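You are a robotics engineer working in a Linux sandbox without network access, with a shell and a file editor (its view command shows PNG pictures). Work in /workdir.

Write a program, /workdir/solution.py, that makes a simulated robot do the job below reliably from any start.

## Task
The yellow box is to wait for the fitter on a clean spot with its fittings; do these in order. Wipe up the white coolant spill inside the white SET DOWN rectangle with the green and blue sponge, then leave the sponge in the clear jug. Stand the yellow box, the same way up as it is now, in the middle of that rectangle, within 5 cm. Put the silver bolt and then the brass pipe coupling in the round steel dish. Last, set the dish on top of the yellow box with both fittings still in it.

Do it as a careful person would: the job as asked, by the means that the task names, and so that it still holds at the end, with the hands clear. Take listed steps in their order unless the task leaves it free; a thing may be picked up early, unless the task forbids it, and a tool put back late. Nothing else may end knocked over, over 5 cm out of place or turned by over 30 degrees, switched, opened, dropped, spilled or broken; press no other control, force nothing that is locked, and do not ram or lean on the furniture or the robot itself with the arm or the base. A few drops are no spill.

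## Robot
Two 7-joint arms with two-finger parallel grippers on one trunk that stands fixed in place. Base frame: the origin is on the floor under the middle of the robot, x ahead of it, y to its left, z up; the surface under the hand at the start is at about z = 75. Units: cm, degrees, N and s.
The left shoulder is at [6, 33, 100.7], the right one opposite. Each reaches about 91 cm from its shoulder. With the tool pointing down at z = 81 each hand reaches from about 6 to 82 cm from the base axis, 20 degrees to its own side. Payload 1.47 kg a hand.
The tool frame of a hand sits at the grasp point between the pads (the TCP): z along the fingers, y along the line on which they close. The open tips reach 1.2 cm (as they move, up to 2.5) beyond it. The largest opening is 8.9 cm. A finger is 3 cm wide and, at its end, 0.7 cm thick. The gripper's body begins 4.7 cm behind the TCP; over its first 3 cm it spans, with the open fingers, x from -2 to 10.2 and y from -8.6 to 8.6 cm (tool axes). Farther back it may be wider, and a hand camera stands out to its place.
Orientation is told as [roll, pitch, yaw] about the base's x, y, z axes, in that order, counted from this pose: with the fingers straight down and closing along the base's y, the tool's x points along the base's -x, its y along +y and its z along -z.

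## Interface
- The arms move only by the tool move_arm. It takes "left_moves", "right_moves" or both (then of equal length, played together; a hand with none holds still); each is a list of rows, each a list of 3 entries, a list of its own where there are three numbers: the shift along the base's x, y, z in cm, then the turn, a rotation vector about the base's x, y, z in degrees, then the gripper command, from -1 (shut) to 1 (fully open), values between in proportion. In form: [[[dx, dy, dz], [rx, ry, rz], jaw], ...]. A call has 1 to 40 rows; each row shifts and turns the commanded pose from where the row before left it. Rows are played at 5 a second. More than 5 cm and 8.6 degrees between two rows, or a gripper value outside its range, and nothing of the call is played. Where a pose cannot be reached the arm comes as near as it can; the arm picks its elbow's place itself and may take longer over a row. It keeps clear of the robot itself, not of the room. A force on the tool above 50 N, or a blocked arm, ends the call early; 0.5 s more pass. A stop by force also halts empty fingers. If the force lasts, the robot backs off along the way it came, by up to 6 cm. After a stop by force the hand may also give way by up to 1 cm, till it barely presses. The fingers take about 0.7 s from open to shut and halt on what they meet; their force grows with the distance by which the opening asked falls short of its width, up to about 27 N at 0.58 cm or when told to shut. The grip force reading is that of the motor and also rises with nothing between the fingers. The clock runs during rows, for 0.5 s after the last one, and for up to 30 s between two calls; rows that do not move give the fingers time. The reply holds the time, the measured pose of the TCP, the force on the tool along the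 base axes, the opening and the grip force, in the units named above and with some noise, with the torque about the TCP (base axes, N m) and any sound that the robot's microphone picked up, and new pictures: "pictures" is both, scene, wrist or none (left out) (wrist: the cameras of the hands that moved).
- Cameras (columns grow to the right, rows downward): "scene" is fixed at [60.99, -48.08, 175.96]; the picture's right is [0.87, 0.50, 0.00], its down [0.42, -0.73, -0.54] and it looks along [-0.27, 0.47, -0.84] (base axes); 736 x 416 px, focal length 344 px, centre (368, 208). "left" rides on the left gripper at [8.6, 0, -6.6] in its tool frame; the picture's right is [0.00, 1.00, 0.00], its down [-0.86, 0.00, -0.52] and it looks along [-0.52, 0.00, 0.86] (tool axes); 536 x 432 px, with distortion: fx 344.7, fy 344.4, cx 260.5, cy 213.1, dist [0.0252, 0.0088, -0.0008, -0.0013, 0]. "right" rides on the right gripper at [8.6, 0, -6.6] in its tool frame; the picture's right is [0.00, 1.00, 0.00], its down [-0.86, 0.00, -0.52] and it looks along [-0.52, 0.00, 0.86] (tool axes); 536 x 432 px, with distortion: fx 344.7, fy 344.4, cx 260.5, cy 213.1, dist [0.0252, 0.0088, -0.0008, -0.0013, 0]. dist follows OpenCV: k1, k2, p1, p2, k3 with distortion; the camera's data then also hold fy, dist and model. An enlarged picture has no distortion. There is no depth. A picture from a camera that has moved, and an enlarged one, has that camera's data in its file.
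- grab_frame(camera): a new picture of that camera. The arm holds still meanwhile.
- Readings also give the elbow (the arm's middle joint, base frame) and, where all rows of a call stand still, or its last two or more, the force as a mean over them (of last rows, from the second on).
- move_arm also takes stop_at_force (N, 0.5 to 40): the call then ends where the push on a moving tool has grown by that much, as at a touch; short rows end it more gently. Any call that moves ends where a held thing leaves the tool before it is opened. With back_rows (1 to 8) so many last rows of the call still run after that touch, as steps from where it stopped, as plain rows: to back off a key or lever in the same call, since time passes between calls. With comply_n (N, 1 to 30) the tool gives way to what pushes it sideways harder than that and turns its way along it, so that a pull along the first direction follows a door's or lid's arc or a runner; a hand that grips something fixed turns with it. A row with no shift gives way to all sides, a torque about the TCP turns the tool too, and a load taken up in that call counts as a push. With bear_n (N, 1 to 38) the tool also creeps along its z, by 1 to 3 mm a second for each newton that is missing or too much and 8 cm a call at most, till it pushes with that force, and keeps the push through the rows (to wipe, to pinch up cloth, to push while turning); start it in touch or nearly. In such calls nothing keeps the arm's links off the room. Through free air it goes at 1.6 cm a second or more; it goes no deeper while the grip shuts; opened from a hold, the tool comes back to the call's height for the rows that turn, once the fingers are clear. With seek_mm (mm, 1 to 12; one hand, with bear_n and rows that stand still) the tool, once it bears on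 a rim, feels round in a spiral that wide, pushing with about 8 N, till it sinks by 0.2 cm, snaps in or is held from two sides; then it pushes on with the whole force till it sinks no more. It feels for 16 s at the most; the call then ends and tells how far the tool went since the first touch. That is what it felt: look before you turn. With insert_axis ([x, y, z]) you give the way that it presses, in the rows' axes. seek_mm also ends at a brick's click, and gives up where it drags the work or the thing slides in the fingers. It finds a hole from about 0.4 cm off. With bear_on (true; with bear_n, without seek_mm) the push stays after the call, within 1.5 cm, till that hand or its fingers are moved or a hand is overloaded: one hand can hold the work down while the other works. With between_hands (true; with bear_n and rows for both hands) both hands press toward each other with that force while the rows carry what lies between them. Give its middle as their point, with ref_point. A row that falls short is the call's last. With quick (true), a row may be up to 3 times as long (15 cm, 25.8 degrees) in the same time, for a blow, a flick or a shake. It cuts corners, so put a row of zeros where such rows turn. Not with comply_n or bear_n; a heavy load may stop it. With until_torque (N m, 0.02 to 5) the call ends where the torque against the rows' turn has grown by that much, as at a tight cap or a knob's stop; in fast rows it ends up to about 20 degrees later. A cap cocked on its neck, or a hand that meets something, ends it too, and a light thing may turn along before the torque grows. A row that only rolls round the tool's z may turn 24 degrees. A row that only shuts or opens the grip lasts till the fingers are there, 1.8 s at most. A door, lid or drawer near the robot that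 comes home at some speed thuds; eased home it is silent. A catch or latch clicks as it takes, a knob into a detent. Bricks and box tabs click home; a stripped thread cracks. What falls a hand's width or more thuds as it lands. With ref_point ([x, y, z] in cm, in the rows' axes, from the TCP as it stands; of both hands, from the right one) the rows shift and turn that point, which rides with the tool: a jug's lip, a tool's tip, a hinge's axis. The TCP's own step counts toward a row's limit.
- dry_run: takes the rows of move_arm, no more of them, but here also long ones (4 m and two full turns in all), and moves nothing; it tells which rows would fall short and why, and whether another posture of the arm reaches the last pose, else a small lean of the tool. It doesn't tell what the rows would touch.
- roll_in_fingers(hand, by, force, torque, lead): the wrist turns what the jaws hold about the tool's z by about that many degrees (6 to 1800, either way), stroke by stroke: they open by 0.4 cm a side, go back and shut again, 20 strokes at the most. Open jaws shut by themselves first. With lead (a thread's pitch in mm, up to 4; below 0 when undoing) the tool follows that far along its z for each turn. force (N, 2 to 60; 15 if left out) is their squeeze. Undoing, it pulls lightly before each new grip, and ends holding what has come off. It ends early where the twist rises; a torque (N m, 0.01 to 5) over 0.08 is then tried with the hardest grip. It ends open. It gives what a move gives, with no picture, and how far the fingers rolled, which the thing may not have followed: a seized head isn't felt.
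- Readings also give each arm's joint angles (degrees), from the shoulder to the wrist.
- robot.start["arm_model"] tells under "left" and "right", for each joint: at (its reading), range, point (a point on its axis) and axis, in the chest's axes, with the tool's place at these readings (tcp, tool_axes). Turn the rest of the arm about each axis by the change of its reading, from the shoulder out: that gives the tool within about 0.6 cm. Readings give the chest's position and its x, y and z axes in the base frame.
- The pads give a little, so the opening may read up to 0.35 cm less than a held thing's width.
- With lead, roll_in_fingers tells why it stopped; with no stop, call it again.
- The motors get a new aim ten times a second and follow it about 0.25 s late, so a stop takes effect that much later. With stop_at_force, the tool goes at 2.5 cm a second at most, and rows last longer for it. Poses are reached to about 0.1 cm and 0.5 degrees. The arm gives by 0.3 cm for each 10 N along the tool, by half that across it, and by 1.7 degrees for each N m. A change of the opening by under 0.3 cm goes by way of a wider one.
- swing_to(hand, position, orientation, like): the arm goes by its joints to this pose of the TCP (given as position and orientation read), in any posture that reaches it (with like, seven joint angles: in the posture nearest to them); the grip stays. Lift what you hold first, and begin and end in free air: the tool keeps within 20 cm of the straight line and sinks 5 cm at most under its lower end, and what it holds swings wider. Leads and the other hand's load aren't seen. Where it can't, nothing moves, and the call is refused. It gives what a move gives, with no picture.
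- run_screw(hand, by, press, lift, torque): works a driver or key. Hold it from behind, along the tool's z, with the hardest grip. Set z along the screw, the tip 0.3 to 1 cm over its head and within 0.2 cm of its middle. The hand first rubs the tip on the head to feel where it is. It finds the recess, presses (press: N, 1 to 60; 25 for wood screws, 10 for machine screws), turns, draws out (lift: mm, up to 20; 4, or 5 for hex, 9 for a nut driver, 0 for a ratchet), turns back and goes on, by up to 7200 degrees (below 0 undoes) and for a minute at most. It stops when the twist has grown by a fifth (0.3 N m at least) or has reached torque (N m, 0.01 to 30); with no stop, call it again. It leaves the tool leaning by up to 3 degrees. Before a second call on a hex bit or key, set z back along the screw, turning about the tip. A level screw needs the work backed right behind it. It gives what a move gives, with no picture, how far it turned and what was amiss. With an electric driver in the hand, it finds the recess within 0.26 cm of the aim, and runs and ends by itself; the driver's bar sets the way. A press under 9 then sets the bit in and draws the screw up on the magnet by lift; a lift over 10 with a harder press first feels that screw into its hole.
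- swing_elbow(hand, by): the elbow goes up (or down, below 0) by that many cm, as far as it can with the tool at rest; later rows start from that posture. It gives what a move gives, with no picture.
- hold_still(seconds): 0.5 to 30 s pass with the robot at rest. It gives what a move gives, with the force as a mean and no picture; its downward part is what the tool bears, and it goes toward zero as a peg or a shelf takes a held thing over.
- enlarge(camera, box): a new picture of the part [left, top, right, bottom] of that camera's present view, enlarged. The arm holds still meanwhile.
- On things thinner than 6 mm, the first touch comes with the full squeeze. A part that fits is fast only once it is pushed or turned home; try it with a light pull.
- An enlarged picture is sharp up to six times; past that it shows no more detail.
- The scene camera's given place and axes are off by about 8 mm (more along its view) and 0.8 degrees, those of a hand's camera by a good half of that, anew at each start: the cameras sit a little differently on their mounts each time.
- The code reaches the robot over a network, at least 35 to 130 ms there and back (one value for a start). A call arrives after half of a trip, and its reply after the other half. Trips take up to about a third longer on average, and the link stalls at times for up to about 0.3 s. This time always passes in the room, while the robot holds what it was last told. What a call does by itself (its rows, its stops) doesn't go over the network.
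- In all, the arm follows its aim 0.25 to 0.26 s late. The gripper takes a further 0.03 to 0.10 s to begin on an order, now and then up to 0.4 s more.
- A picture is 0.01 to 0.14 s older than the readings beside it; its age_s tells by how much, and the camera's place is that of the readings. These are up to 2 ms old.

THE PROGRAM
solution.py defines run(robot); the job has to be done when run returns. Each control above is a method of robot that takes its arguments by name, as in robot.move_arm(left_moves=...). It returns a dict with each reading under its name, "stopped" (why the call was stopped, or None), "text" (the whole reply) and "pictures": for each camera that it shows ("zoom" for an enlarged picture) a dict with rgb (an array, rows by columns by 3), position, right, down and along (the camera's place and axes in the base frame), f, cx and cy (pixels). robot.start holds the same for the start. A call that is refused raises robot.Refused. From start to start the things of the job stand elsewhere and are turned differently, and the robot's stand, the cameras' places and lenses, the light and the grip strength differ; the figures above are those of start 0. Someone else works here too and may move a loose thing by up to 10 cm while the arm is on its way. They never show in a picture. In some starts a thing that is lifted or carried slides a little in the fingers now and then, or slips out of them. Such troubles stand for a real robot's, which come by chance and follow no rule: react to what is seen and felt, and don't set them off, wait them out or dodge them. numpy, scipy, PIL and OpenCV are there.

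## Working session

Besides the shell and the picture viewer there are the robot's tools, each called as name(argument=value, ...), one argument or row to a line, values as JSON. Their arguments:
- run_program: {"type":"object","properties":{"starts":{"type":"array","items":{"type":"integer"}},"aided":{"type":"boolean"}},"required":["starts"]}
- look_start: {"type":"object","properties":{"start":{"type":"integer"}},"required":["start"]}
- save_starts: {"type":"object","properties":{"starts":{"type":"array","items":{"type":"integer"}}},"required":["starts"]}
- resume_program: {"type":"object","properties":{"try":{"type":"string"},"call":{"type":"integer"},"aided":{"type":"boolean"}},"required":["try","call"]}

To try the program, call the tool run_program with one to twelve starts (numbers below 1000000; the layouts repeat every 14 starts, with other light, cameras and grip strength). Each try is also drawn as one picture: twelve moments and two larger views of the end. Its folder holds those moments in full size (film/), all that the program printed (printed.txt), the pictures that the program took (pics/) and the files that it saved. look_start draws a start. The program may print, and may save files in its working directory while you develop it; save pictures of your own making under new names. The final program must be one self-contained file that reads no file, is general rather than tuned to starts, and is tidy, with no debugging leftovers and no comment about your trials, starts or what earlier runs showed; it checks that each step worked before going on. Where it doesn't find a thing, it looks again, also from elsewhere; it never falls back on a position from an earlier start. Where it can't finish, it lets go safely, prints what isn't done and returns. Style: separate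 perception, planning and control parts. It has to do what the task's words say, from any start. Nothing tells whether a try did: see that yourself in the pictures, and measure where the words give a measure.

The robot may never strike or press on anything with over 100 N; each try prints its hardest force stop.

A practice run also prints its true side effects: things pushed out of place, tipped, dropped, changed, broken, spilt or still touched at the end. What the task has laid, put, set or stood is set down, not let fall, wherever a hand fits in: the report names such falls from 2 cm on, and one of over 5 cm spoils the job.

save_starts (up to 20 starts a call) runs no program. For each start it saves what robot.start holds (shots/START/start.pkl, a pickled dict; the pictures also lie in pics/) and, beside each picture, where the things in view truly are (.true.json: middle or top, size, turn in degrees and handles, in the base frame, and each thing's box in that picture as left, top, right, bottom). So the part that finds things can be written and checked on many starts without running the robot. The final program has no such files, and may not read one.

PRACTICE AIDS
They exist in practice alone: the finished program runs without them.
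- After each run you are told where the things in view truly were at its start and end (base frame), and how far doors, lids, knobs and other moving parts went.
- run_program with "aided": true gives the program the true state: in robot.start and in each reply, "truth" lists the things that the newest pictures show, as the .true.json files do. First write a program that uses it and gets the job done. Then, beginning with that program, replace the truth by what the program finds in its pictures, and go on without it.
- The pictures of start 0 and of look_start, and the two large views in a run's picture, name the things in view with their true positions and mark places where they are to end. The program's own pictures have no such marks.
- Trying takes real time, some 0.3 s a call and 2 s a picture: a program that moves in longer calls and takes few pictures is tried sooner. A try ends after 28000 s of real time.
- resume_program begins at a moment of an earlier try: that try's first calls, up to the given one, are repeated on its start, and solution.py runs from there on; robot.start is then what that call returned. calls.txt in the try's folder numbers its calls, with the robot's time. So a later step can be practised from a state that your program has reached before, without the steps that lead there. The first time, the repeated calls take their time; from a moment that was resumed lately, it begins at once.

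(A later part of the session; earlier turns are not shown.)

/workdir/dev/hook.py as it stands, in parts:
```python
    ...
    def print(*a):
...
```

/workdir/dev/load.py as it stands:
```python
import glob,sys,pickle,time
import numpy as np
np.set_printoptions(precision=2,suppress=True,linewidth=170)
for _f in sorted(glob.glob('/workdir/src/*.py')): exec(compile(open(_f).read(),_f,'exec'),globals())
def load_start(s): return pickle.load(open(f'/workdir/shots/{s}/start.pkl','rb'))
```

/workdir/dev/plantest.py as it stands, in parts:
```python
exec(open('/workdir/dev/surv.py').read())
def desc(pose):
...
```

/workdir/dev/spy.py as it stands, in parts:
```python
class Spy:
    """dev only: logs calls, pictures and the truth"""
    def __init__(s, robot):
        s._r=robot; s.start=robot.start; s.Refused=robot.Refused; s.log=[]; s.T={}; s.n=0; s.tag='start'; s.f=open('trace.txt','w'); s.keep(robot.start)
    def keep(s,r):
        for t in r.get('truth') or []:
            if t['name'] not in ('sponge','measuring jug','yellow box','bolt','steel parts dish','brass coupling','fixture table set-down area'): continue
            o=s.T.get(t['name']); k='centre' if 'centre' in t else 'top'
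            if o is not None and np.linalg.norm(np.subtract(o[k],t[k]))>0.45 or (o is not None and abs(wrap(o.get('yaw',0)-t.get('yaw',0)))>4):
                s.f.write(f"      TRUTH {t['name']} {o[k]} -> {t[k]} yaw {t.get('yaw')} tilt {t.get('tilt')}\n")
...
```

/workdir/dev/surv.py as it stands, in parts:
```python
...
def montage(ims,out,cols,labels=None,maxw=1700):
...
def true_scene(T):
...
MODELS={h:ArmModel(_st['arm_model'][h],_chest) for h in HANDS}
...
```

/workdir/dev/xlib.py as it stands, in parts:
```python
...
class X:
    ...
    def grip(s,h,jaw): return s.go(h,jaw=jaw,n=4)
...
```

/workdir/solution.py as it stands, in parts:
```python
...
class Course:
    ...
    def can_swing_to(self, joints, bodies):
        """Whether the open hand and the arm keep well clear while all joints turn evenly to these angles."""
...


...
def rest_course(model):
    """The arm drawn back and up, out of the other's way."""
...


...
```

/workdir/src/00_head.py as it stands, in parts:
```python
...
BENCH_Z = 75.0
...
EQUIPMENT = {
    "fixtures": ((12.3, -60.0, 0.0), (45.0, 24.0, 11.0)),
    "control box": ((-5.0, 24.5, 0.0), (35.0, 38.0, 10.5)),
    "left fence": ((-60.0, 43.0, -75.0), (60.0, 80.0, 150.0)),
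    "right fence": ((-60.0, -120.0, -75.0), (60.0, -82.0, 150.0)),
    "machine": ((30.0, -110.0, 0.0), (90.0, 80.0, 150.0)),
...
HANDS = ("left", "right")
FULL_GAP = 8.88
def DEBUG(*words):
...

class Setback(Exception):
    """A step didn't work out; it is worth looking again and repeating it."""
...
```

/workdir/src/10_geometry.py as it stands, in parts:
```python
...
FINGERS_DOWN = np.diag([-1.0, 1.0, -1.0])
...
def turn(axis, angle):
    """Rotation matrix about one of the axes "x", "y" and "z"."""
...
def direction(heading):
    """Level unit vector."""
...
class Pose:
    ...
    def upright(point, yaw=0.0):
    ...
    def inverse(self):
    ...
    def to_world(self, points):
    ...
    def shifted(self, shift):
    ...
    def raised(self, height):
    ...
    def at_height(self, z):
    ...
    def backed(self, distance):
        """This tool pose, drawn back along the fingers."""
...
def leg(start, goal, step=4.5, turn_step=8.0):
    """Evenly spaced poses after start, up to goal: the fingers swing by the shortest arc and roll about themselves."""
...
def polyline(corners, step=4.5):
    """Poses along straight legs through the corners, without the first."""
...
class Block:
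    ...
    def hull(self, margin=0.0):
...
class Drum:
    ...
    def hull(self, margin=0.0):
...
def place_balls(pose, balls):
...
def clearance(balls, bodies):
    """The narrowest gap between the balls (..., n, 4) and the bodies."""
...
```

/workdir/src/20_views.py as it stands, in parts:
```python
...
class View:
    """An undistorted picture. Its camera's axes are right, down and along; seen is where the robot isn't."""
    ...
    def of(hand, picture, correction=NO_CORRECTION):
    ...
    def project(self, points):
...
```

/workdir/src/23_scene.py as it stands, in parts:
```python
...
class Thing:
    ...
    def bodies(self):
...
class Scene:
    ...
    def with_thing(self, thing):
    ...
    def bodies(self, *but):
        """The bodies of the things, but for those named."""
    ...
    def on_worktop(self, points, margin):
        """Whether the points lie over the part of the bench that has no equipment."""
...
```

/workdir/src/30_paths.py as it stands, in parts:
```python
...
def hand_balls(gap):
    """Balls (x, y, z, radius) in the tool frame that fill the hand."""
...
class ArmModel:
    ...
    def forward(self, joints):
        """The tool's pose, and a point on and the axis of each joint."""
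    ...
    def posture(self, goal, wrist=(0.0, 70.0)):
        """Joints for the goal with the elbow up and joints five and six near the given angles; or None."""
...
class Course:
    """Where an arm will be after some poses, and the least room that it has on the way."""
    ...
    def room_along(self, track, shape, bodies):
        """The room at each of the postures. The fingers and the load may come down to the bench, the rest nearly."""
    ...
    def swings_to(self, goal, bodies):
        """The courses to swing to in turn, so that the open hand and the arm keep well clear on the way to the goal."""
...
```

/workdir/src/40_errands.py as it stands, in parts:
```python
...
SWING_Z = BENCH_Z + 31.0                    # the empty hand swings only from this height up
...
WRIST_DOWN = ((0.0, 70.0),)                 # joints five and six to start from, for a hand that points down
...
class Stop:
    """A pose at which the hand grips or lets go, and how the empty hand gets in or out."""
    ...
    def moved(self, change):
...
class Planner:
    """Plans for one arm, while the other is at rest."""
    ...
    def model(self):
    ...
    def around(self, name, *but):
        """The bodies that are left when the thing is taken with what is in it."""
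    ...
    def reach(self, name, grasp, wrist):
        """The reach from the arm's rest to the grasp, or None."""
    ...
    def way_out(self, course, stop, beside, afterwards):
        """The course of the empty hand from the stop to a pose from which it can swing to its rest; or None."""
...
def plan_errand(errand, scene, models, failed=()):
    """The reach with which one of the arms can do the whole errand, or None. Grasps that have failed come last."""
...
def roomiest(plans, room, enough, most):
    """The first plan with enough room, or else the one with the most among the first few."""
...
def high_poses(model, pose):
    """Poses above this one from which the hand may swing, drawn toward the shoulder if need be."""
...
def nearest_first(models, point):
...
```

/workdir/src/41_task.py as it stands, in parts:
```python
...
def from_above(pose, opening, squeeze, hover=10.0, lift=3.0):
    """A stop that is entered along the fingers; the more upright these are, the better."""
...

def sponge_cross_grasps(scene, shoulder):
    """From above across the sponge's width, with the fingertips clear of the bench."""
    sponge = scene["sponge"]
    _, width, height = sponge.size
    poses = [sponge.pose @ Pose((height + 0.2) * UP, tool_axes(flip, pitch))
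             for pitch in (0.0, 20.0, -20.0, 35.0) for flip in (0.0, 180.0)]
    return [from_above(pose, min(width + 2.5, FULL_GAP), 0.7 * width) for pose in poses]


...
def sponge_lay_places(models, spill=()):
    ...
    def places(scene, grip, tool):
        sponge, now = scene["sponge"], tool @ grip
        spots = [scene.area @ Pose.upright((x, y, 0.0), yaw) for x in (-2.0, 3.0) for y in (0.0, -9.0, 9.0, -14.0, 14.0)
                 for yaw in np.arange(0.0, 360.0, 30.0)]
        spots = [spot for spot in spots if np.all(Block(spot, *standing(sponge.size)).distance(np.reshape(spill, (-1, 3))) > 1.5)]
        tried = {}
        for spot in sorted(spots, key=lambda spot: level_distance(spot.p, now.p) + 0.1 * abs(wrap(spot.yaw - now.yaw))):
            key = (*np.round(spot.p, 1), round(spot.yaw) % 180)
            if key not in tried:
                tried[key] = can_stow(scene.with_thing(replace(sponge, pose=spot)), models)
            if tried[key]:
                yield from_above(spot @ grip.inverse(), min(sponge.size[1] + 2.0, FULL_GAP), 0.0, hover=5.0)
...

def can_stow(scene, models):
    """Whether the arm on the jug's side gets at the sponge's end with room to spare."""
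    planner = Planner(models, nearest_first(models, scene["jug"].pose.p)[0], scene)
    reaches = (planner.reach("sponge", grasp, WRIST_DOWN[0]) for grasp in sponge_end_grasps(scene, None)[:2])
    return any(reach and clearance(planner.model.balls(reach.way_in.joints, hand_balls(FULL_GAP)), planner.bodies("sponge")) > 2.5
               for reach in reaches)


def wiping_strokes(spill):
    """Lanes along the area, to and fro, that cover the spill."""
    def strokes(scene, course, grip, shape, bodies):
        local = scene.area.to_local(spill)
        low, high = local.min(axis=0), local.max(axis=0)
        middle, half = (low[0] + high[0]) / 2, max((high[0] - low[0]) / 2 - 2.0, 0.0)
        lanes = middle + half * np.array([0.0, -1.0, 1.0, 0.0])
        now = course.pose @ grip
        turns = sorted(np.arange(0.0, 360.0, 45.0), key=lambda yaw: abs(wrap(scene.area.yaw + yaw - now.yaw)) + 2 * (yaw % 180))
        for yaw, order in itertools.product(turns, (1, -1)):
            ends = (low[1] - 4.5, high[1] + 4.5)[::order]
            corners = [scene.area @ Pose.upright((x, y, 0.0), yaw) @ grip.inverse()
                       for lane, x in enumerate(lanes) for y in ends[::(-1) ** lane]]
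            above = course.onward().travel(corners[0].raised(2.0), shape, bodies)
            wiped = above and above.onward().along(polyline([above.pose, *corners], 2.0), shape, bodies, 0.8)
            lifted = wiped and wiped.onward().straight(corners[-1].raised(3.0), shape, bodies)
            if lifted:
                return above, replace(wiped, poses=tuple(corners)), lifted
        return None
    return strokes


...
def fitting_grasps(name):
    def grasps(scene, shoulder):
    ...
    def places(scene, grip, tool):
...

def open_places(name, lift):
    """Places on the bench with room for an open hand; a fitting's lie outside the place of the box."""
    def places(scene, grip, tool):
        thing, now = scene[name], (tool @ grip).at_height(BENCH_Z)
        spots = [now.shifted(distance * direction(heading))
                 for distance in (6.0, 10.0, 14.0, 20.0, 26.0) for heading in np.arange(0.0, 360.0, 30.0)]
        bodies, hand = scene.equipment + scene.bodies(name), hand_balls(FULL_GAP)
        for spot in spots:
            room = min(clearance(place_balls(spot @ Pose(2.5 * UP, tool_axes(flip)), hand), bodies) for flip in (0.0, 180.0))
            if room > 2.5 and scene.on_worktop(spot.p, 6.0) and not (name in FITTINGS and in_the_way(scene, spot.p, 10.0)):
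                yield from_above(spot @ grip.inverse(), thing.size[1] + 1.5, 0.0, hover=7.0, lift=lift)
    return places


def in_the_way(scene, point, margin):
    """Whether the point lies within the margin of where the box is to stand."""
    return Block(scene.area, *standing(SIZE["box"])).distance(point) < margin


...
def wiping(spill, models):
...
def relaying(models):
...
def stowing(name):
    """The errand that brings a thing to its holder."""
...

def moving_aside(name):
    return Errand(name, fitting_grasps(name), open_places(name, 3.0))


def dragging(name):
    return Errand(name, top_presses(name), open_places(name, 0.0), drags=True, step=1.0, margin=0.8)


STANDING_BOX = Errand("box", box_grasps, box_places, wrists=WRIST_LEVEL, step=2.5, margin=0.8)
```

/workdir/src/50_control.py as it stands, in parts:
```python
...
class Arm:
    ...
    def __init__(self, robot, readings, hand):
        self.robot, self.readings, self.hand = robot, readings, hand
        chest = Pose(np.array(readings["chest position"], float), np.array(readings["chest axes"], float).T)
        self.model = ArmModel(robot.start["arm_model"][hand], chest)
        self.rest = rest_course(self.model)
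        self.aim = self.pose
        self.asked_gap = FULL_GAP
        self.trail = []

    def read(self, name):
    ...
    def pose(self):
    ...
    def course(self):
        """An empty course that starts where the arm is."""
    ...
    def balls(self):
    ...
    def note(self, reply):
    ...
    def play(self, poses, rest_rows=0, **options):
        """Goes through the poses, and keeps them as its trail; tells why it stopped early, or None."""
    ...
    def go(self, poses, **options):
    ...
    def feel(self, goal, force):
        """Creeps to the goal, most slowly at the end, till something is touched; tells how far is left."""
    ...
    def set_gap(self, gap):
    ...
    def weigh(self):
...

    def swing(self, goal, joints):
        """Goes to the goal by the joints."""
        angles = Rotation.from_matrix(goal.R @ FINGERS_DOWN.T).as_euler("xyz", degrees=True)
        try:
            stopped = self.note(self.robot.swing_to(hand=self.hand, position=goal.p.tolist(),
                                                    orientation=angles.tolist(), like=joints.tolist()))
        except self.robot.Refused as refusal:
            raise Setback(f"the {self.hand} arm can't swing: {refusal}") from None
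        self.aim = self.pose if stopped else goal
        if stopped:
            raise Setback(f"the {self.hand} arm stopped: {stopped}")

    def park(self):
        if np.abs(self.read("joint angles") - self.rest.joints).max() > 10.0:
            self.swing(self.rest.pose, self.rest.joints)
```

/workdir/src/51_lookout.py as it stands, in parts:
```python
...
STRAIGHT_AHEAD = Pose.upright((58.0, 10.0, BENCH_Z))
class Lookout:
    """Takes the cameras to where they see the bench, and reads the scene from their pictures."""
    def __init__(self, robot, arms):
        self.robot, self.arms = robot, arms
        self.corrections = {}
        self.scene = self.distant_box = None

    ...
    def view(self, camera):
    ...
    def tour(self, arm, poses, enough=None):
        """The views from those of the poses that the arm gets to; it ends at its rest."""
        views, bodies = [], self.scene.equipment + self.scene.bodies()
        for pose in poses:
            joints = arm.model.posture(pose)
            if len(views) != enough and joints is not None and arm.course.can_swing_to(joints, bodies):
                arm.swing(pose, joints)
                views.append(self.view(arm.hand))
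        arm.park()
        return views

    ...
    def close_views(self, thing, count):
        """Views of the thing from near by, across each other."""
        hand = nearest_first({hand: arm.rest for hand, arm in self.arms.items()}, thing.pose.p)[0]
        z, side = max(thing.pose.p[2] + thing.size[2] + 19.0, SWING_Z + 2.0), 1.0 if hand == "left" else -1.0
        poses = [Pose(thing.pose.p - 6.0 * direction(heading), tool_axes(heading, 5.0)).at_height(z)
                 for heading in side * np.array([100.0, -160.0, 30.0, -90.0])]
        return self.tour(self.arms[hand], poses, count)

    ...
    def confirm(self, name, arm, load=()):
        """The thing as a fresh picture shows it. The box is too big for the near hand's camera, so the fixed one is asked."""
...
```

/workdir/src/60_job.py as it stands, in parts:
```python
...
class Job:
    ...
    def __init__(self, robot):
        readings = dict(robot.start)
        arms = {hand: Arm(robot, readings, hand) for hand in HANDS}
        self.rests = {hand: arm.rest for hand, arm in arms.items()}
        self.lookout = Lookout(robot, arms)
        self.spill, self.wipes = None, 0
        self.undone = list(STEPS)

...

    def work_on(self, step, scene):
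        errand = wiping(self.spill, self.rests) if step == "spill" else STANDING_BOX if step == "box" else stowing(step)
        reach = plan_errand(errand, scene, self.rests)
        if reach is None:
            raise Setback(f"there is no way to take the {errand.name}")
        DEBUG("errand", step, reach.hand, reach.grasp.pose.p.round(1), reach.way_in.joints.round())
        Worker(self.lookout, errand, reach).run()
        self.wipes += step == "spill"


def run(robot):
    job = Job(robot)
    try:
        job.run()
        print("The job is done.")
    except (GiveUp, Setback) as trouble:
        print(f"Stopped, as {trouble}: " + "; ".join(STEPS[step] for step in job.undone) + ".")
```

```bash
cd /workdir; python3 - <<'E'
__name__='x'
exec(open('/workdir/dev/plantest.py').read())
sc=true_scene(LAY[10]); err=dragging('sponge')
for hand in HANDS:
    P=Planner(MODELS,hand,sc)
    for g in err.grasps(sc,None):
        r=P.reach('sponge',g,WRIST_DOWN[0]); grip=g.pose.inverse()@sc['sponge'].pose
        print(hand,desc(g.pose),clearance(place_balls(g.pose,hand_balls(g.opening)),P.bodies('sponge')).round(1),bool(r),r and r.way_in.joints.round(),len(list(err.places(sc,grip,g.pose))))
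sc=true_scene(LAY[7]); sc=replace(sc,things={n:t for n,t in sc.things.items() if n!='sponge'})
P=Planner(MODELS,'left',sc); m=P.model
q=np.array([54,-47,-18,161,-134,44,-142.])
c=Course(m,m.forward(q)[0],q)
for goal in (m.rest,m.ready):
    tr=np.linspace(q,goal.joints,14)
    print(goal.joints.round())
    for name,b in zip(list(EQUIPMENT)+['other'],P.fixed): print(name,c.room_along(tr,hand_balls(FULL_GAP),[b]).round(0).astype(int))
    print('box',c.room_along(tr,hand_balls(FULL_GAP),replace(sc['box'],pose=sc.area).bodies).round(0).astype(int))
    print(np.array([m.forward(x)[0].p for x in tr[::2]]).round())
E
```

```text
left [58. -4. 81.] tilt0 hd101 -2.2 False None 1
left [58. -4. 81.] tilt0 hd-79 0.2 False None 1
left [58. -5. 81.] tilt15 hd101 -2.1 False None 1
left [58. -4. 81.] tilt15 hd-79 3.3 True [ 30.  36.   3.  97.  15.  38. 123.] 1
left [58. -4. 81.] tilt15 hd101 -1.8 False None 1
left [58. -5. 81.] tilt15 hd-79 -2.7 False None 1
left [58. -6. 81.] tilt30 hd101 -5.4 False None 1
left [58. -3. 81.] tilt30 hd-79 4.7 True [ 23.  33.  10. 106.  41.  26.  96.] 1
left [58. -3. 81.] tilt30 hd101 1.6 True [ 23.  33.  10. 106.  41.  26. -84.] 1
left [58. -6. 81.] tilt30 hd-79 -5.4 False None 1
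right [58. -4. 81.] tilt0 hd101 -2.2 False None 1
right [58. -4. 81.] tilt0 hd-79 0.2 False None 1
right [58. -5. 81.] tilt15 hd101 -2.1 False None 1
right [58. -4. 81.] tilt15 hd-79 3.3 True [ 36.  38.  -2.  89. -14.  60. -59.] 1
right [58. -4. 81.] tilt15 hd101 -1.8 False None 1
right [58. -5. 81.] tilt15 hd-79 -2.7 False None 1
right [58. -6. 81.] tilt30 hd101 -5.4 False None 1
right [58. -3. 81.] tilt30 hd-79 4.7 True [ 42.  46.  -4.  78. -25.  73. -51.] 1
right [58. -3. 81.] tilt30 hd101 1.6 True [ 42.  46.  -4.  78. -25.  73. 129.] 1
right [58. -6. 81.] tilt30 hd-79 -5.4 False None 1
[ -9. -32.  -0.  98.  -0. 114. -69.]
fixtures [31 32 33 35 37 39 41 43 44 45 46 48 49 50]
control box [30 30 30 31 32 33 34 35 36 37 37 38 40 41]
left fence [-2  0  1  3  4  6  5  3  3  5  7  8 10 11]
right fence [80 83 84 85 87 88 89 89 90 90 91 91 92 92]
machine [40 37 35 33 34 35 37 39 40 42 44 45 47 48]
other [38 41 41 41 43 45 47 49 51 51 50 48 47 46]
box [11 13 16 19 22 25 26 27 28 29 31 32 33 33]
[[ 44.  14. 112.]
 [ 49.  26. 119.]
 [ 49.  38. 123.]
 [ 44.  46. 123.]
 [ 39.  49. 122.]
 [ 34.  46. 122.]
 [ 31.  40. 123.]]
[ 29.  -5.  -0.  78.  -0. 106. -31.]
fixtures [31 32 33 35 36 38 38 39 39 39 39 39 40 41]
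control box [30 30 30 31 32 33 35 36 35 35 36 38 40 42]
left fence [-2 -1  1  2  3  5  6  7  8 10 11 12 13 14]
right fence [80 81 81 80 80 79 79 79 79 79 79 78 75 73]
machine [40 37 34 32 31 30 30 30 31 32 33 34 35 36]
other [38 39 38 36 35 35 35 35 36 36 36 36 33 31]
box [11 13 16 18 19 20 21 22 23 23 22 23 24 25]
[[ 44.  14. 112.]
 [ 50.  21. 119.]
 [ 52.  26. 123.]
 [ 52.  29. 124.]
 [ 50.  28. 123.]
 [ 47.  24. 122.]
 [ 44.  17. 122.]]
```

```bash
cd /workdir; python3 - <<'E'
exec(open('/workdir/dev/surv.py').read())
import json
ims=[]
for s in (0,3,4,10):
    st=load_start(s); v=View.of('scene',st['pictures']['scene']); a=true_scene(LAY[s%14]).area
    im=np.ascontiguousarray(st['pictures']['scene']['rgb'].copy())
    for y,col in ((43,(255,0,0)),(-82,(0,255,0))):
      for x in (-60,-50,-40,-30):
        P=v.project(a.to_world([[x,y,z] for z in (-30,0,40)])).astype(int)
        cv2.polylines(im,[P],False,col,1); cv2.putText(im,str(x),tuple(P[1]),0,0.35,(255,255,0),1)
    ims.append(im)
montage(ims,'/workdir/v/f.png',2)
E
```

```text
(no output)
```

View /workdir/v/f.png

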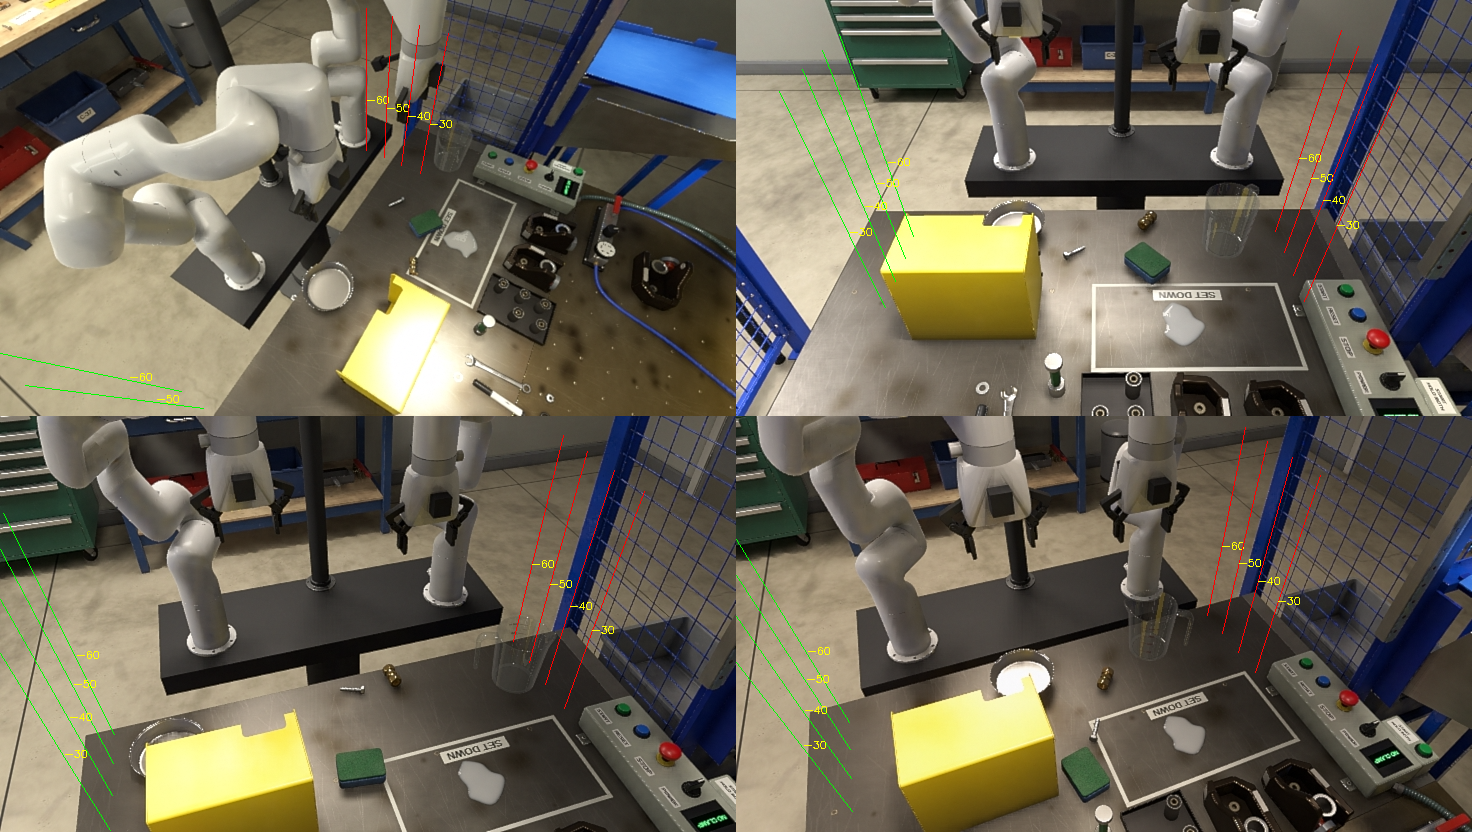

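```bash
cd /workdir; python3 - <<'E'
def sub(path,a,b,n=1):
    s=open(path).read(); assert s.count(a)>=1,(path,a); open(path,'w').write(s.replace(a,b) if n==0 else s.replace(a,b,n))
sub('src/00_head.py','((-60.0, 43.0, -75.0)','((-42.0, 43.0, -75.0)')
sub('src/00_head.py','((-60.0, -120.0, -75.0)','((-42.0, -120.0, -75.0)')
p='/workdir/src/41_task.py'
s=open(p).read()
a=s.index('def can_stow'); b=s.index('def wiping_strokes')
s=s[:a]+s[b:]
s=s.replace('''def sponge_cross_grasps''','''def graspable(name, grasps, scene, models, hands=HANDS):
    """Whether one of the hands gets to one of the first two grasps with room to spare."""
    for hand, grasp in itertools.product(hands, grasps(scene, None)[:2]):
        planner = Planner(models, hand, scene)
        reach = planner.reach(name, grasp, WRIST_DOWN[0])
        if reach and clearance(planner.model.balls(reach.way_in.joints, hand_balls(grasp.opening)), planner.bodies(name)) > 2.5:
            return True
    return False


def sponge_cross_grasps''',1)
s=s.replace('''        tried = {}
''','''        tried, hands = {}, nearest_first(models, scene["jug"].pose.p)[:1]
''')
s=s.replace('can_stow(scene.with_thing(replace(sponge, pose=spot)), models)','graspable("sponge", sponge_end_grasps, scene.with_thing(replace(sponge, pose=spot)), models, hands)')
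a=s.index('def open_places'); b=s.index('def in_the_way')
s=s[:a]+'''def open_places(name, lift, models):
    """Places on the bench from which the thing is easy to take; a fitting's lie well outside the place of the box."""
    def places(scene, grip, tool):
        thing, now = scene[name], (tool @ grip).at_height(BENCH_Z)
        grasps = fitting_grasps(name) if name in FITTINGS else sponge_cross_grasps
        for distance, heading in itertools.product((6.0, 10.0, 14.0, 20.0, 26.0), np.arange(0.0, 360.0, 30.0)):
            spot = now.shifted(distance * direction(heading))
            if not scene.on_worktop(spot.p, 6.0) or (name in FITTINGS and in_the_way(scene, spot.p, 10.0)):
                continue
            if graspable(name, grasps, scene.with_thing(replace(thing, pose=spot)), models):
                yield from_above(spot @ grip.inverse(), thing.size[1] + 1.5, 0.0, hover=7.0, lift=lift)
    return places


'''+s[b:]
s=s.replace('def moving_aside(name):','def moving_aside(name, models):').replace('open_places(name, 3.0)','open_places(name, 3.0, models)')
s=s.replace('def dragging(name):','def dragging(name, models):').replace('open_places(name, 0.0)','open_places(name, 0.0, models)')
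open(p,'w').write(s)
sub('dev/plantest.py',"dragging('sponge')","dragging('sponge',MODELS)")

p='src/50_control.py'
sub(p,'''        self.rest = rest_course(self.model)
''','')
sub(p,'''    def swing(self, goal, joints):
        """Goes to the goal by the joints."""
        angles = Rotation.from_matrix(goal.R @ FINGERS_DOWN.T).as_euler("xyz", degrees=True)
        try:
            stopped = self.note(self.robot.swing_to(hand=self.hand, position=goal.p.tolist(),
                                                    orientation=angles.tolist(), like=joints.tolist()))
        except self.robot.Refused as refusal:
            raise Setback(f"the {self.hand} arm can't swing: {refusal}") from None
        self.aim = self.pose if stopped else goal
        if stopped:
            raise Setback(f"the {self.hand} arm stopped: {stopped}")

    def park(self):
        if np.abs(self.read("joint angles") - self.rest.joints).max() > 10.0:
            self.swing(self.rest.pose, self.rest.joints)
''','''    def swing(self, goals):
        """Goes by its joints to the pose and the posture of each of the courses in turn."""
        for goal in goals:
            angles = Rotation.from_matrix(goal.pose.R @ FINGERS_DOWN.T).as_euler("xyz", degrees=True)
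            try:
                stopped = self.note(self.robot.swing_to(hand=self.hand, position=goal.pose.p.tolist(),
                                                        orientation=angles.tolist(), like=goal.joints.tolist()))
            except self.robot.Refused as refusal:
                raise Setback(f"the {self.hand} arm can't swing: {refusal}") from None
            self.aim = self.pose if stopped else goal.pose
            if stopped:
                raise Setback(f"the {self.hand} arm stopped: {stopped}")

    def park(self, bodies):
        rest = self.model.rest
        if np.linalg.norm(self.pose.p - rest.pose.p) > 1.5:
            self.swing(self.course.swings_to(rest, bodies) or [rest])
''')
p='src/51_lookout.py'
sub(p,'''        views, bodies = [], self.scene.equipment + self.scene.bodies()
        for pose in poses:
            joints = arm.model.posture(pose)
            if len(views) != enough and joints is not None and arm.course.can_swing_to(joints, bodies):
                arm.swing(pose, joints)
                views.append(self.view(arm.hand))
        arm.park()
''','''        views, bodies = [], Planner(self.models, arm.hand, self.scene).bodies()
        for pose in poses:
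            joints = arm.model.posture(pose) if len(views) != enough else None
            swings = joints is not None and arm.course.swings_to(Course(arm.model, pose, joints), bodies)
            if swings:
                arm.swing(swings)
                views.append(self.view(arm.hand))
        arm.park(bodies)
''')
sub(p,'''        self.corrections = {}
''','''        self.models = {hand: arm.model for hand, arm in arms.items()}
        self.corrections = {}
''')
sub(p,'nearest_first({hand: arm.rest for hand, arm in self.arms.items()}, thing.pose.p)','nearest_first(self.models, thing.pose.p)')
sub(p,'''            arm.park()
''','''            arm.park(Scene(area or STRAIGHT_AHEAD, {}).equipment)
''')
p='src/60_job.py'
sub(p,'''        self.rests = {hand: arm.rest for hand, arm in arms.items()}
        self.lookout = Lookout(robot, arms)
''','''        self.lookout = Lookout(robot, arms)
        self.failed_grasps = []
''')
s=open(p).read()
a=s.index('    def work_on'); b=s.index('def run(robot)')
s=s[:a]+'''    def errands_for(self, step, scene):
        """The errand that does the step, or first makes room for it, and what may help where that can't be done."""
        models = self.lookout.models
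        for name in FITTINGS if step in ("spill", "box") else ():
            if name in scene.things and not scene[name].stowed and in_the_way(scene, scene[name].pose.p, 4.0):
                return moving_aside(name, models), dragging(name, models)
        if step == "spill":
            return wiping(self.spill, models), dragging("sponge", models)
        if step == "sponge":
            return stowing(step), relaying(models), dragging(step, models)
        if step in FITTINGS:
            return stowing(step), dragging(step, models)
        return (STANDING_BOX if step == "box" else stowing(step),)

    def work_on(self, step, scene):
        errands = self.errands_for(step, scene)
        plans = ((errand, plan_errand(errand, scene, self.lookout.models, self.failed_grasps)) for errand in errands)
        plan = roomiest((plan for plan in plans if plan[1]), lambda plan: plan[1].way_in.room, 1.0, most=len(errands))
        if plan is None:
            raise Setback(f"there is no way to take the {errands[0].name}")
        errand, reach = plan
        DEBUG("errand", step, errand.name, "drag" * errand.drags, reach.hand, reach.grasp.pose.p.round(1), reach.way_in.joints.round())
        try:
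            Worker(self.lookout, errand, reach).run()
        except Setback:
            self.failed_grasps.append(reach.grasp.pose)
            raise
        self.wipes += errand.strokes is not None


'''+s[b:]
open(p,'w').write(s)
E
cat > src/52_worker.py <<'E'


# ======================================================================================================
# Control: carrying out an errand
# ======================================================================================================

# What the hand reads with the thing in it: least and most opening, least grip force, least weight.
HELD = {"sponge": (1.0, 8.0, 2.0, None), "box": (0.05, 1.5, 8.0, 5.0), "dish": (0.05, 1.5, 8.0, 1.0),
        "bolt": (0.4, 1.8, 8.0, None), "coupling": (2.0, 3.4, 8.0, None)}


class Worker:
    """Takes a thing and puts it down as planned, checking each stage. The hand always ends empty and at rest."""

    def __init__(self, lookout, errand, reach):
        self.lookout, self.errand, self.reach = lookout, errand, reach
        self.arm, self.planner = lookout.arms[reach.hand], Planner(lookout.models, reach.hand, lookout.scene)
        self.thing, self.grasp = lookout.scene[errand.name], reach.grasp
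        self.grip = self.grasp.pose.inverse() @ self.thing.pose
        self.stop = None        # the grasp or place that the hand is in

    def run(self):
        try:
            self.approach()
            if self.errand.drags:
                self.drag()
            else:
                self.carry()
        finally:
            self.withdraw()

    def approach(self):
        """Goes to the outside of the grasp, looks whether the thing is still there, and feels its way in."""
        arm = self.arm
        arm.swing(self.reach.swings)
        arm.go(self.reach.way_down.poses)
        self.stop = replace(self.grasp, opening=FULL_GAP)
        seen = self.lookout.confirm(self.thing.name, arm)
        self.stop = self.grasp = self.grasp.moved(seen.pose @ self.thing.pose.inverse())
        arm.set_gap(self.grasp.opening)
        arm.go(leg(arm.aim, self.grasp.outside))
        if arm.feel(self.grasp.pose, 5.0) > 0.6:
            raise Setback(f"the fingers met something on the way to the {self.thing.name}")

    def drag(self):
        arm, self.stop = self.arm, None
        if arm.feel(self.grasp.pose.raised(-2.5), 6.0) < 0.05:
            raise Setback(f"the fingers didn't find the top of the {self.thing.name}")
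        self.grip = arm.aim.inverse() @ self.grasp.pose @ self.grip
        arm.go(self.delivery().across.poses)

    def carry(self):
        arm = self.arm
        arm.set_gap(self.grasp.squeeze)
        arm.trail = []
        try:
            arm.go(leg(arm.aim, self.grasp.pose.raised(self.grasp.lift), 1.0))
            self.stop = None
            self.check_hold()
            if self.errand.strokes:
                self.wipe()
            self.set_down(self.bring())
        except Setback:
            if self.holds():
                self.put_back()
            raise

    def holds(self):
        least, most, force, weight = HELD[self.thing.name]
        pinched = least <= self.arm.gap <= most and self.arm.read("grasp_force") > force
        return pinched and (weight is None or self.arm.weigh() > weight)

    def check_hold(self):
        if not self.holds():
            raise Setback(f"the {self.thing.name} isn't in the hand")

    def wipe(self):
        arm = self.arm
        strokes = self.planner.strokes(self.errand, arm.course, self.grip, arm.gap)
        if strokes is None:
            raise Setback("there is no room to wipe")
        above, wiped, _ = strokes
        arm.go(above.poses)
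        if not 0.05 < arm.feel(wiped.poses[0].raised(-1.5), 5.0) < 3.0:
            raise Setback("the sponge didn't come down on the bench")
        arm.go(polyline([arm.aim, *(corner.at_height(arm.aim.p[2] - 0.1) for corner in wiped.poses[1:])], 1.5))
        arm.go(leg(arm.aim, arm.aim.raised(3.0)))
        self.check_hold()

    def delivery(self):
        delivery = self.planner.delivery(self.errand, self.arm.course, self.grip, self.arm.gap)
        if delivery is None:
            raise Setback(f"there is no way on with the {self.thing.name}")
        return delivery

    def bring(self):
        """Carries the thing to just above its place, and looks whether its holder is still there; gives the place."""
        arm, holder, delivery = self.arm, self.errand.holder, self.delivery()
        arm.go(delivery.across.poses)
        self.check_hold()
        if not holder:
            return delivery.place
        load = [body.hull(0.8) for body in replace(self.thing, pose=arm.pose @ self.grip).bodies]
        seen = self.lookout.confirm(holder, arm, load)
        place = delivery.place.moved(Pose.upright(seen.pose.p - self.planner.scene[holder].pose.p))
        arm.go(leg(arm.aim, place.pose.raised(place.lift)))
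        return place

    def set_down(self, place):
        """Lowers the thing till it rests, and lets go."""
        beyond = 1.2 if place.press else 0.0
        left = self.arm.feel(place.pose.raised(-beyond), place.press or 3.0)
        if left > beyond + 2.5 or (place.press and left < 0.05):
            raise Setback(f"the {self.thing.name} didn't come to rest where it should")
        self.let_go(place)

    def let_go(self, place):
        self.arm.set_gap(place.opening)
        self.stop = place.moved(Pose.upright(self.arm.aim.p - place.pose.p))
        self.thing = replace(self.thing, pose=self.arm.aim @ self.grip)

    def put_back(self):
        """Takes the thing back the way it came."""
        arm, lifted = self.arm, self.grasp.pose.p[2] + self.grasp.lift - 0.01
        way = list(itertools.dropwhile(lambda pose: pose.p[2] < lifted, arm.trail))
        arm.play(polyline([arm.aim, *way[::-1]]))
        arm.feel(arm.aim.at_height(self.grasp.pose.p[2] - 1.2), self.grasp.press)
        self.let_go(self.grasp.moved(arm.aim @ self.grasp.pose.inverse()))

    def withdraw(self):
        arm, name = self.arm, self.thing.name
        stop = self.stop or Stop(arm.aim, self.grasp.opening, arm.aim.backed(9.0))
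        if arm.asked_gap < stop.opening:
            arm.set_gap(stop.opening)
        afterwards = self.planner.around(name) + self.thing.bodies
        if arm.aim.p[2] < SWING_Z - 1.0:
            out = self.planner.way_out(arm.course, stop, self.planner.around(name, self.errand.holder), afterwards)
            arm.play(out.poses if out else polyline([arm.aim, stop.outside, high_poses(arm.model, stop.outside)[0]]))
        if arm.asked_gap < FULL_GAP:
            arm.set_gap(FULL_GAP)
        arm.park(afterwards)
E
python3 dev/plantest.py 5 7 10 12 | cut -c1-190 | grep "^[0-9]\|wipe\|drag\|box"; dev/mk.sh dev/spy.py dev/hook.py
```

```text
5 [61. 22.] {'sponge': (56.0, -9.0, 1), 'box': (57.0, -27.0, 0), 'jug': (32.0, 20.0, -103), 'dish': (32.0, -24.0, 90), 'bolt': (28.0, -8.0, 27), 'coupling': (47.0, -6.0, 84)}
   wipe: NONE t0.0
   drag: right [56. -8. 81.] tilt15 hd-89 sw1 q[ 33  33  -2  97 -14  58 -52] -> [56. -2. 81.] tilt15 hd-89 rows6 top81 room 2.8/2.8 t0.1
   wipe: left [56. -3. 78.] tilt0 hd1 sw1 q[  36   41    0   89    0   50 -143] -> [64. 13. 78.] tilt0 hd30 rows2 top81 room 3.0/3.0 t0.9
   box: right [ 54. -26.  96.] tilt90 hd-100 sw1 q[  32   -5  -12  157 -147   67   74] -> [59. 23. 96.] tilt90 hd-108 rows20 top98 room 2.2/1.6 t0.2
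7 [56. 12.] {'sponge': (59.0, -2.0, 117), 'box': (52.0, -35.0, 0), 'jug': (29.0, 15.0, -15), 'dish': (32.0, -35.0, -147), 'bolt': (48.0, -10.0, 41), 'coupling': (30.0, -20.0, -3)}
   wipe: right [59. -2. 78.] tilt20 hd117 sw1 q[ 39  43  -4  87 -21  55 112] -> [59.  3. 78.] tilt20 hd-150 rows4 top81 room 2.2/2.2 t1.5
   box: left [ 50. -35.  96.] tilt90 hd-100 sw1 q[  73   57   -4   65 -104   63 -144] -> [53. 12. 96.] tilt90 hd-92 rows21 top100 room 2.2/1.4 t0.5
10 [56. 22.] {'sponge': (58.0, -4.0, 11), 'box': (52.0, -23.0, 0), 'jug': (29.0, 24.0, 57), 'dish': (29.0, -10.0, -141), 'bolt': (48.0, 2.0, 147), 'coupling': (36.0, 9.0, -39)}
   wipe: NONE t0.0
   drag: right [58. -4. 81.] tilt15 hd-79 sw1 q[ 36  38  -2  89 -14  60 -59] -> [58.  2. 81.] tilt15 hd-79 rows6 top81 room 3.3/1.6 t0.1
   wipe: left [58.  2. 78.] tilt0 hd11 sw1 q[  31   39    0   93    0   48 -138] -> [54.  8. 78.] tilt0 hd90 rows6 top81 room 3.6/2.1 t0.2
   box: right [ 49. -21.  96.] tilt90 hd-110 sw1 q[  53   -5  -11  157 -116   78   65] -> [53. 22. 96.] tilt90 hd-110 rows20 top100 room 1.8/1.5 t0.4
12 [66. 17.] {'sponge': (54.0, -13.0, 5), 'box': (62.0, -32.0, 0), 'jug': (36.0, 34.0, -4), 'dish': (36.0, -39.0, 7), 'bolt': (46.0, -24.0, -32), 'coupling': (40.0, -10.0, 111)}
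   wipe: left [ 54. -13.  78.] tilt35 hd-175 sw1 q[ 59  42 -11  97 -47  30  95] -> [69.  8. 78.] tilt35 hd180 rows1 top81 room 0.8/0.8 t2.1
   drag: right [ 53. -12.  81.] tilt15 hd-85 sw1 q[ 31  25  -3 111 -16  52 -56] -> [56. -7. 81.] tilt15 hd-85 rows6 top81 room 3.6/3.6 t0.3
   wipe: left [56. -8. 78.] tilt0 hd5 sw1 q[  39   47    0   79    0   54 -136] -> [69.  8. 78.] tilt0 hd30 rows2 top81 room 3.0/3.0 t1.0
   box: right [ 60. -31.  96.] tilt90 hd-100 sw1 q[  19    1  -10  150 -158   62   80] -> [64. 18. 96.] tilt90 hd-100 rows20 top98 room 2.2/2.2 t0.1
1821 solution.py
```

```bash
cd /workdir && ls && ls src dev && wc -l src/*.py solution.py && cat dev/mk.sh dev/hook.py dev/spy.py dev/tr.sh
```

```text
__pycache__
dev
pics
runs
shots
solution.py
src
start0
v
dev:
e1.py
e2.py
e3.py
e4.py
e5.py
grid.py
hook.py
kin.py
layouts.pkl
load.py
mk.sh
mont.py
plantest.py
spy.py
surv.py
tr.sh
xlib.py

src:
00_head.py
10_geometry.py
20_views.py
21_area.py
22_things.py
23_scene.py
30_paths.py
40_errands.py
41_task.py
50_control.py
51_lookout.py
52_worker.py
60_job.py
    62 src/00_head.py
   172 src/10_geometry.py
   124 src/20_views.py
    95 src/21_area.py
   140 src/22_things.py
   138 src/23_scene.py
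   186 src/30_paths.py
   196 src/40_errands.py
   215 src/41_task.py
   104 src/50_control.py
   102 src/51_lookout.py
   141 src/52_worker.py
    95 src/60_job.py
  1821 solution.py
  3591 total
#!/bin/bash
# mk.sh [extra files]: builds solution.py
cd /workdir; cat src/*.py "$@" > solution.py; python3 -m py_compile solution.py && wc -l solution.py


_run = run
def run(robot):
    global DEBUG
    robot = Spy(robot)
    def DEBUG(*w):
        robot.f.write('   # ' + ' '.join(str(x) for x in w) + '\n'); robot.f.flush()
        if w[0] in ('errand', 'undone'): robot.tag = ' '.join(str(x) for x in w[:2])
    global print
    _print = print
    def print(*a):
        _print(f'[{robot.n}]', *a); DEBUG('PRINT', *a)
    try: _run(robot)
    finally: robot.save()

class Spy:
    """dev only: logs calls, pictures and the truth"""
    def __init__(s, robot):
        s._r=robot; s.start=robot.start; s.Refused=robot.Refused; s.log=[]; s.T={}; s.n=0; s.tag='start'; s.f=open('trace.txt','w'); s.keep(robot.start)
    def keep(s,r):
        for t in r.get('truth') or []:
            if t['name'] not in ('sponge','measuring jug','yellow box','bolt','steel parts dish','brass coupling','fixture table set-down area'): continue
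            o=s.T.get(t['name']); k='centre' if 'centre' in t else 'top'
            if o is not None and np.linalg.norm(np.subtract(o[k],t[k]))>0.45 or (o is not None and abs(wrap(o.get('yaw',0)-t.get('yaw',0)))>4):
                s.f.write(f"      TRUTH {t['name']} {o[k]} -> {t[k]} yaw {t.get('yaw')} tilt {t.get('tilt')}\n")
            s.T[t['name']]=t
        for c,p in (r.get('pictures') or {}).items():
            p=dict(p); ok,buf=cv2.imencode('.png',p.pop('rgb')); p['png']=buf
            s.log.append(dict(tag=s.tag,n=s.n,cam=c,pic=p,T=dict(s.T),last={k:v for k,v in r.items() if k not in('pictures','text','arm_model','truth')}))
    def __getattr__(s,name):
        fn=getattr(s._r,name)
        def call(**k):
            s.n+=1
            try: r=fn(**k)
            except s.Refused as e:
                s.f.write(f'{s.n} {name} REFUSED {e}\n'); s.f.flush(); raise
            h=k.get('hand') or k.get('camera') or ('left' if 'left_moves' in k else 'right' if 'right_moves' in k else None)
            o={a:(len(b) if a.endswith('moves') else np.round(b,0).tolist() if isinstance(b,list) else b) for a,b in k.items() if a not in('hand','position','orientation')}
            line=f"{s.n} t{r.get('t')} {name} {o}"
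            for h in ([h] if h in HANDS else HANDS if name=='hold_still' else []):
                if h+'_position' in r and name not in('grab_frame','enlarge'): line+=f" {h[0]} p{r[h+'_position']} o{r[h+'_orientation']} F{r[h+'_force']} T{r[h+'_torque']} gap{r[h+'_finger_gap']} g{r[h+'_grasp_force']} q{np.round(r[h+'_joint angles']).astype(int).tolist()}".replace(', ',',')
            if r.get('stopped'): line+=' STOP '+str(r['stopped'])
            known=('t:','left_','right_','chest','left joints','right joints','stopped')
            extra=[l for l in r.get('text','').split('\n') if l and not l.startswith(known) and 'picture' not in l]
            if extra: line+=' | '+' | '.join(extra)[:300]
            s.f.write(line+'\n'); s.keep(r); s.f.flush()
            return r
        return call
    def save(s):
        import pickle; pickle.dump(s.log,open('log.pkl','wb'))
#!/bin/bash
# tr.sh run_dir [from to]: compact trace
awk -v a=${2:-0} -v b=${3:-99999} '/^[0-9]/{n=$1} n>=a&&n<=b' /workdir/runs/$1/trace.txt | grep -v "grab_frame" | sed -E "s/move_arm //; s/_moves//; s/stopped in row//; s/the force on the tool changed by as much as was asked.*/TOUCH/; s/ T\[[^]]*\]//; s/'stop_at_force'/F/; s/\{'like'[^}]*\}//; s/ \((left|right) hand\)//" | cut -c1-${W:-200}
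```

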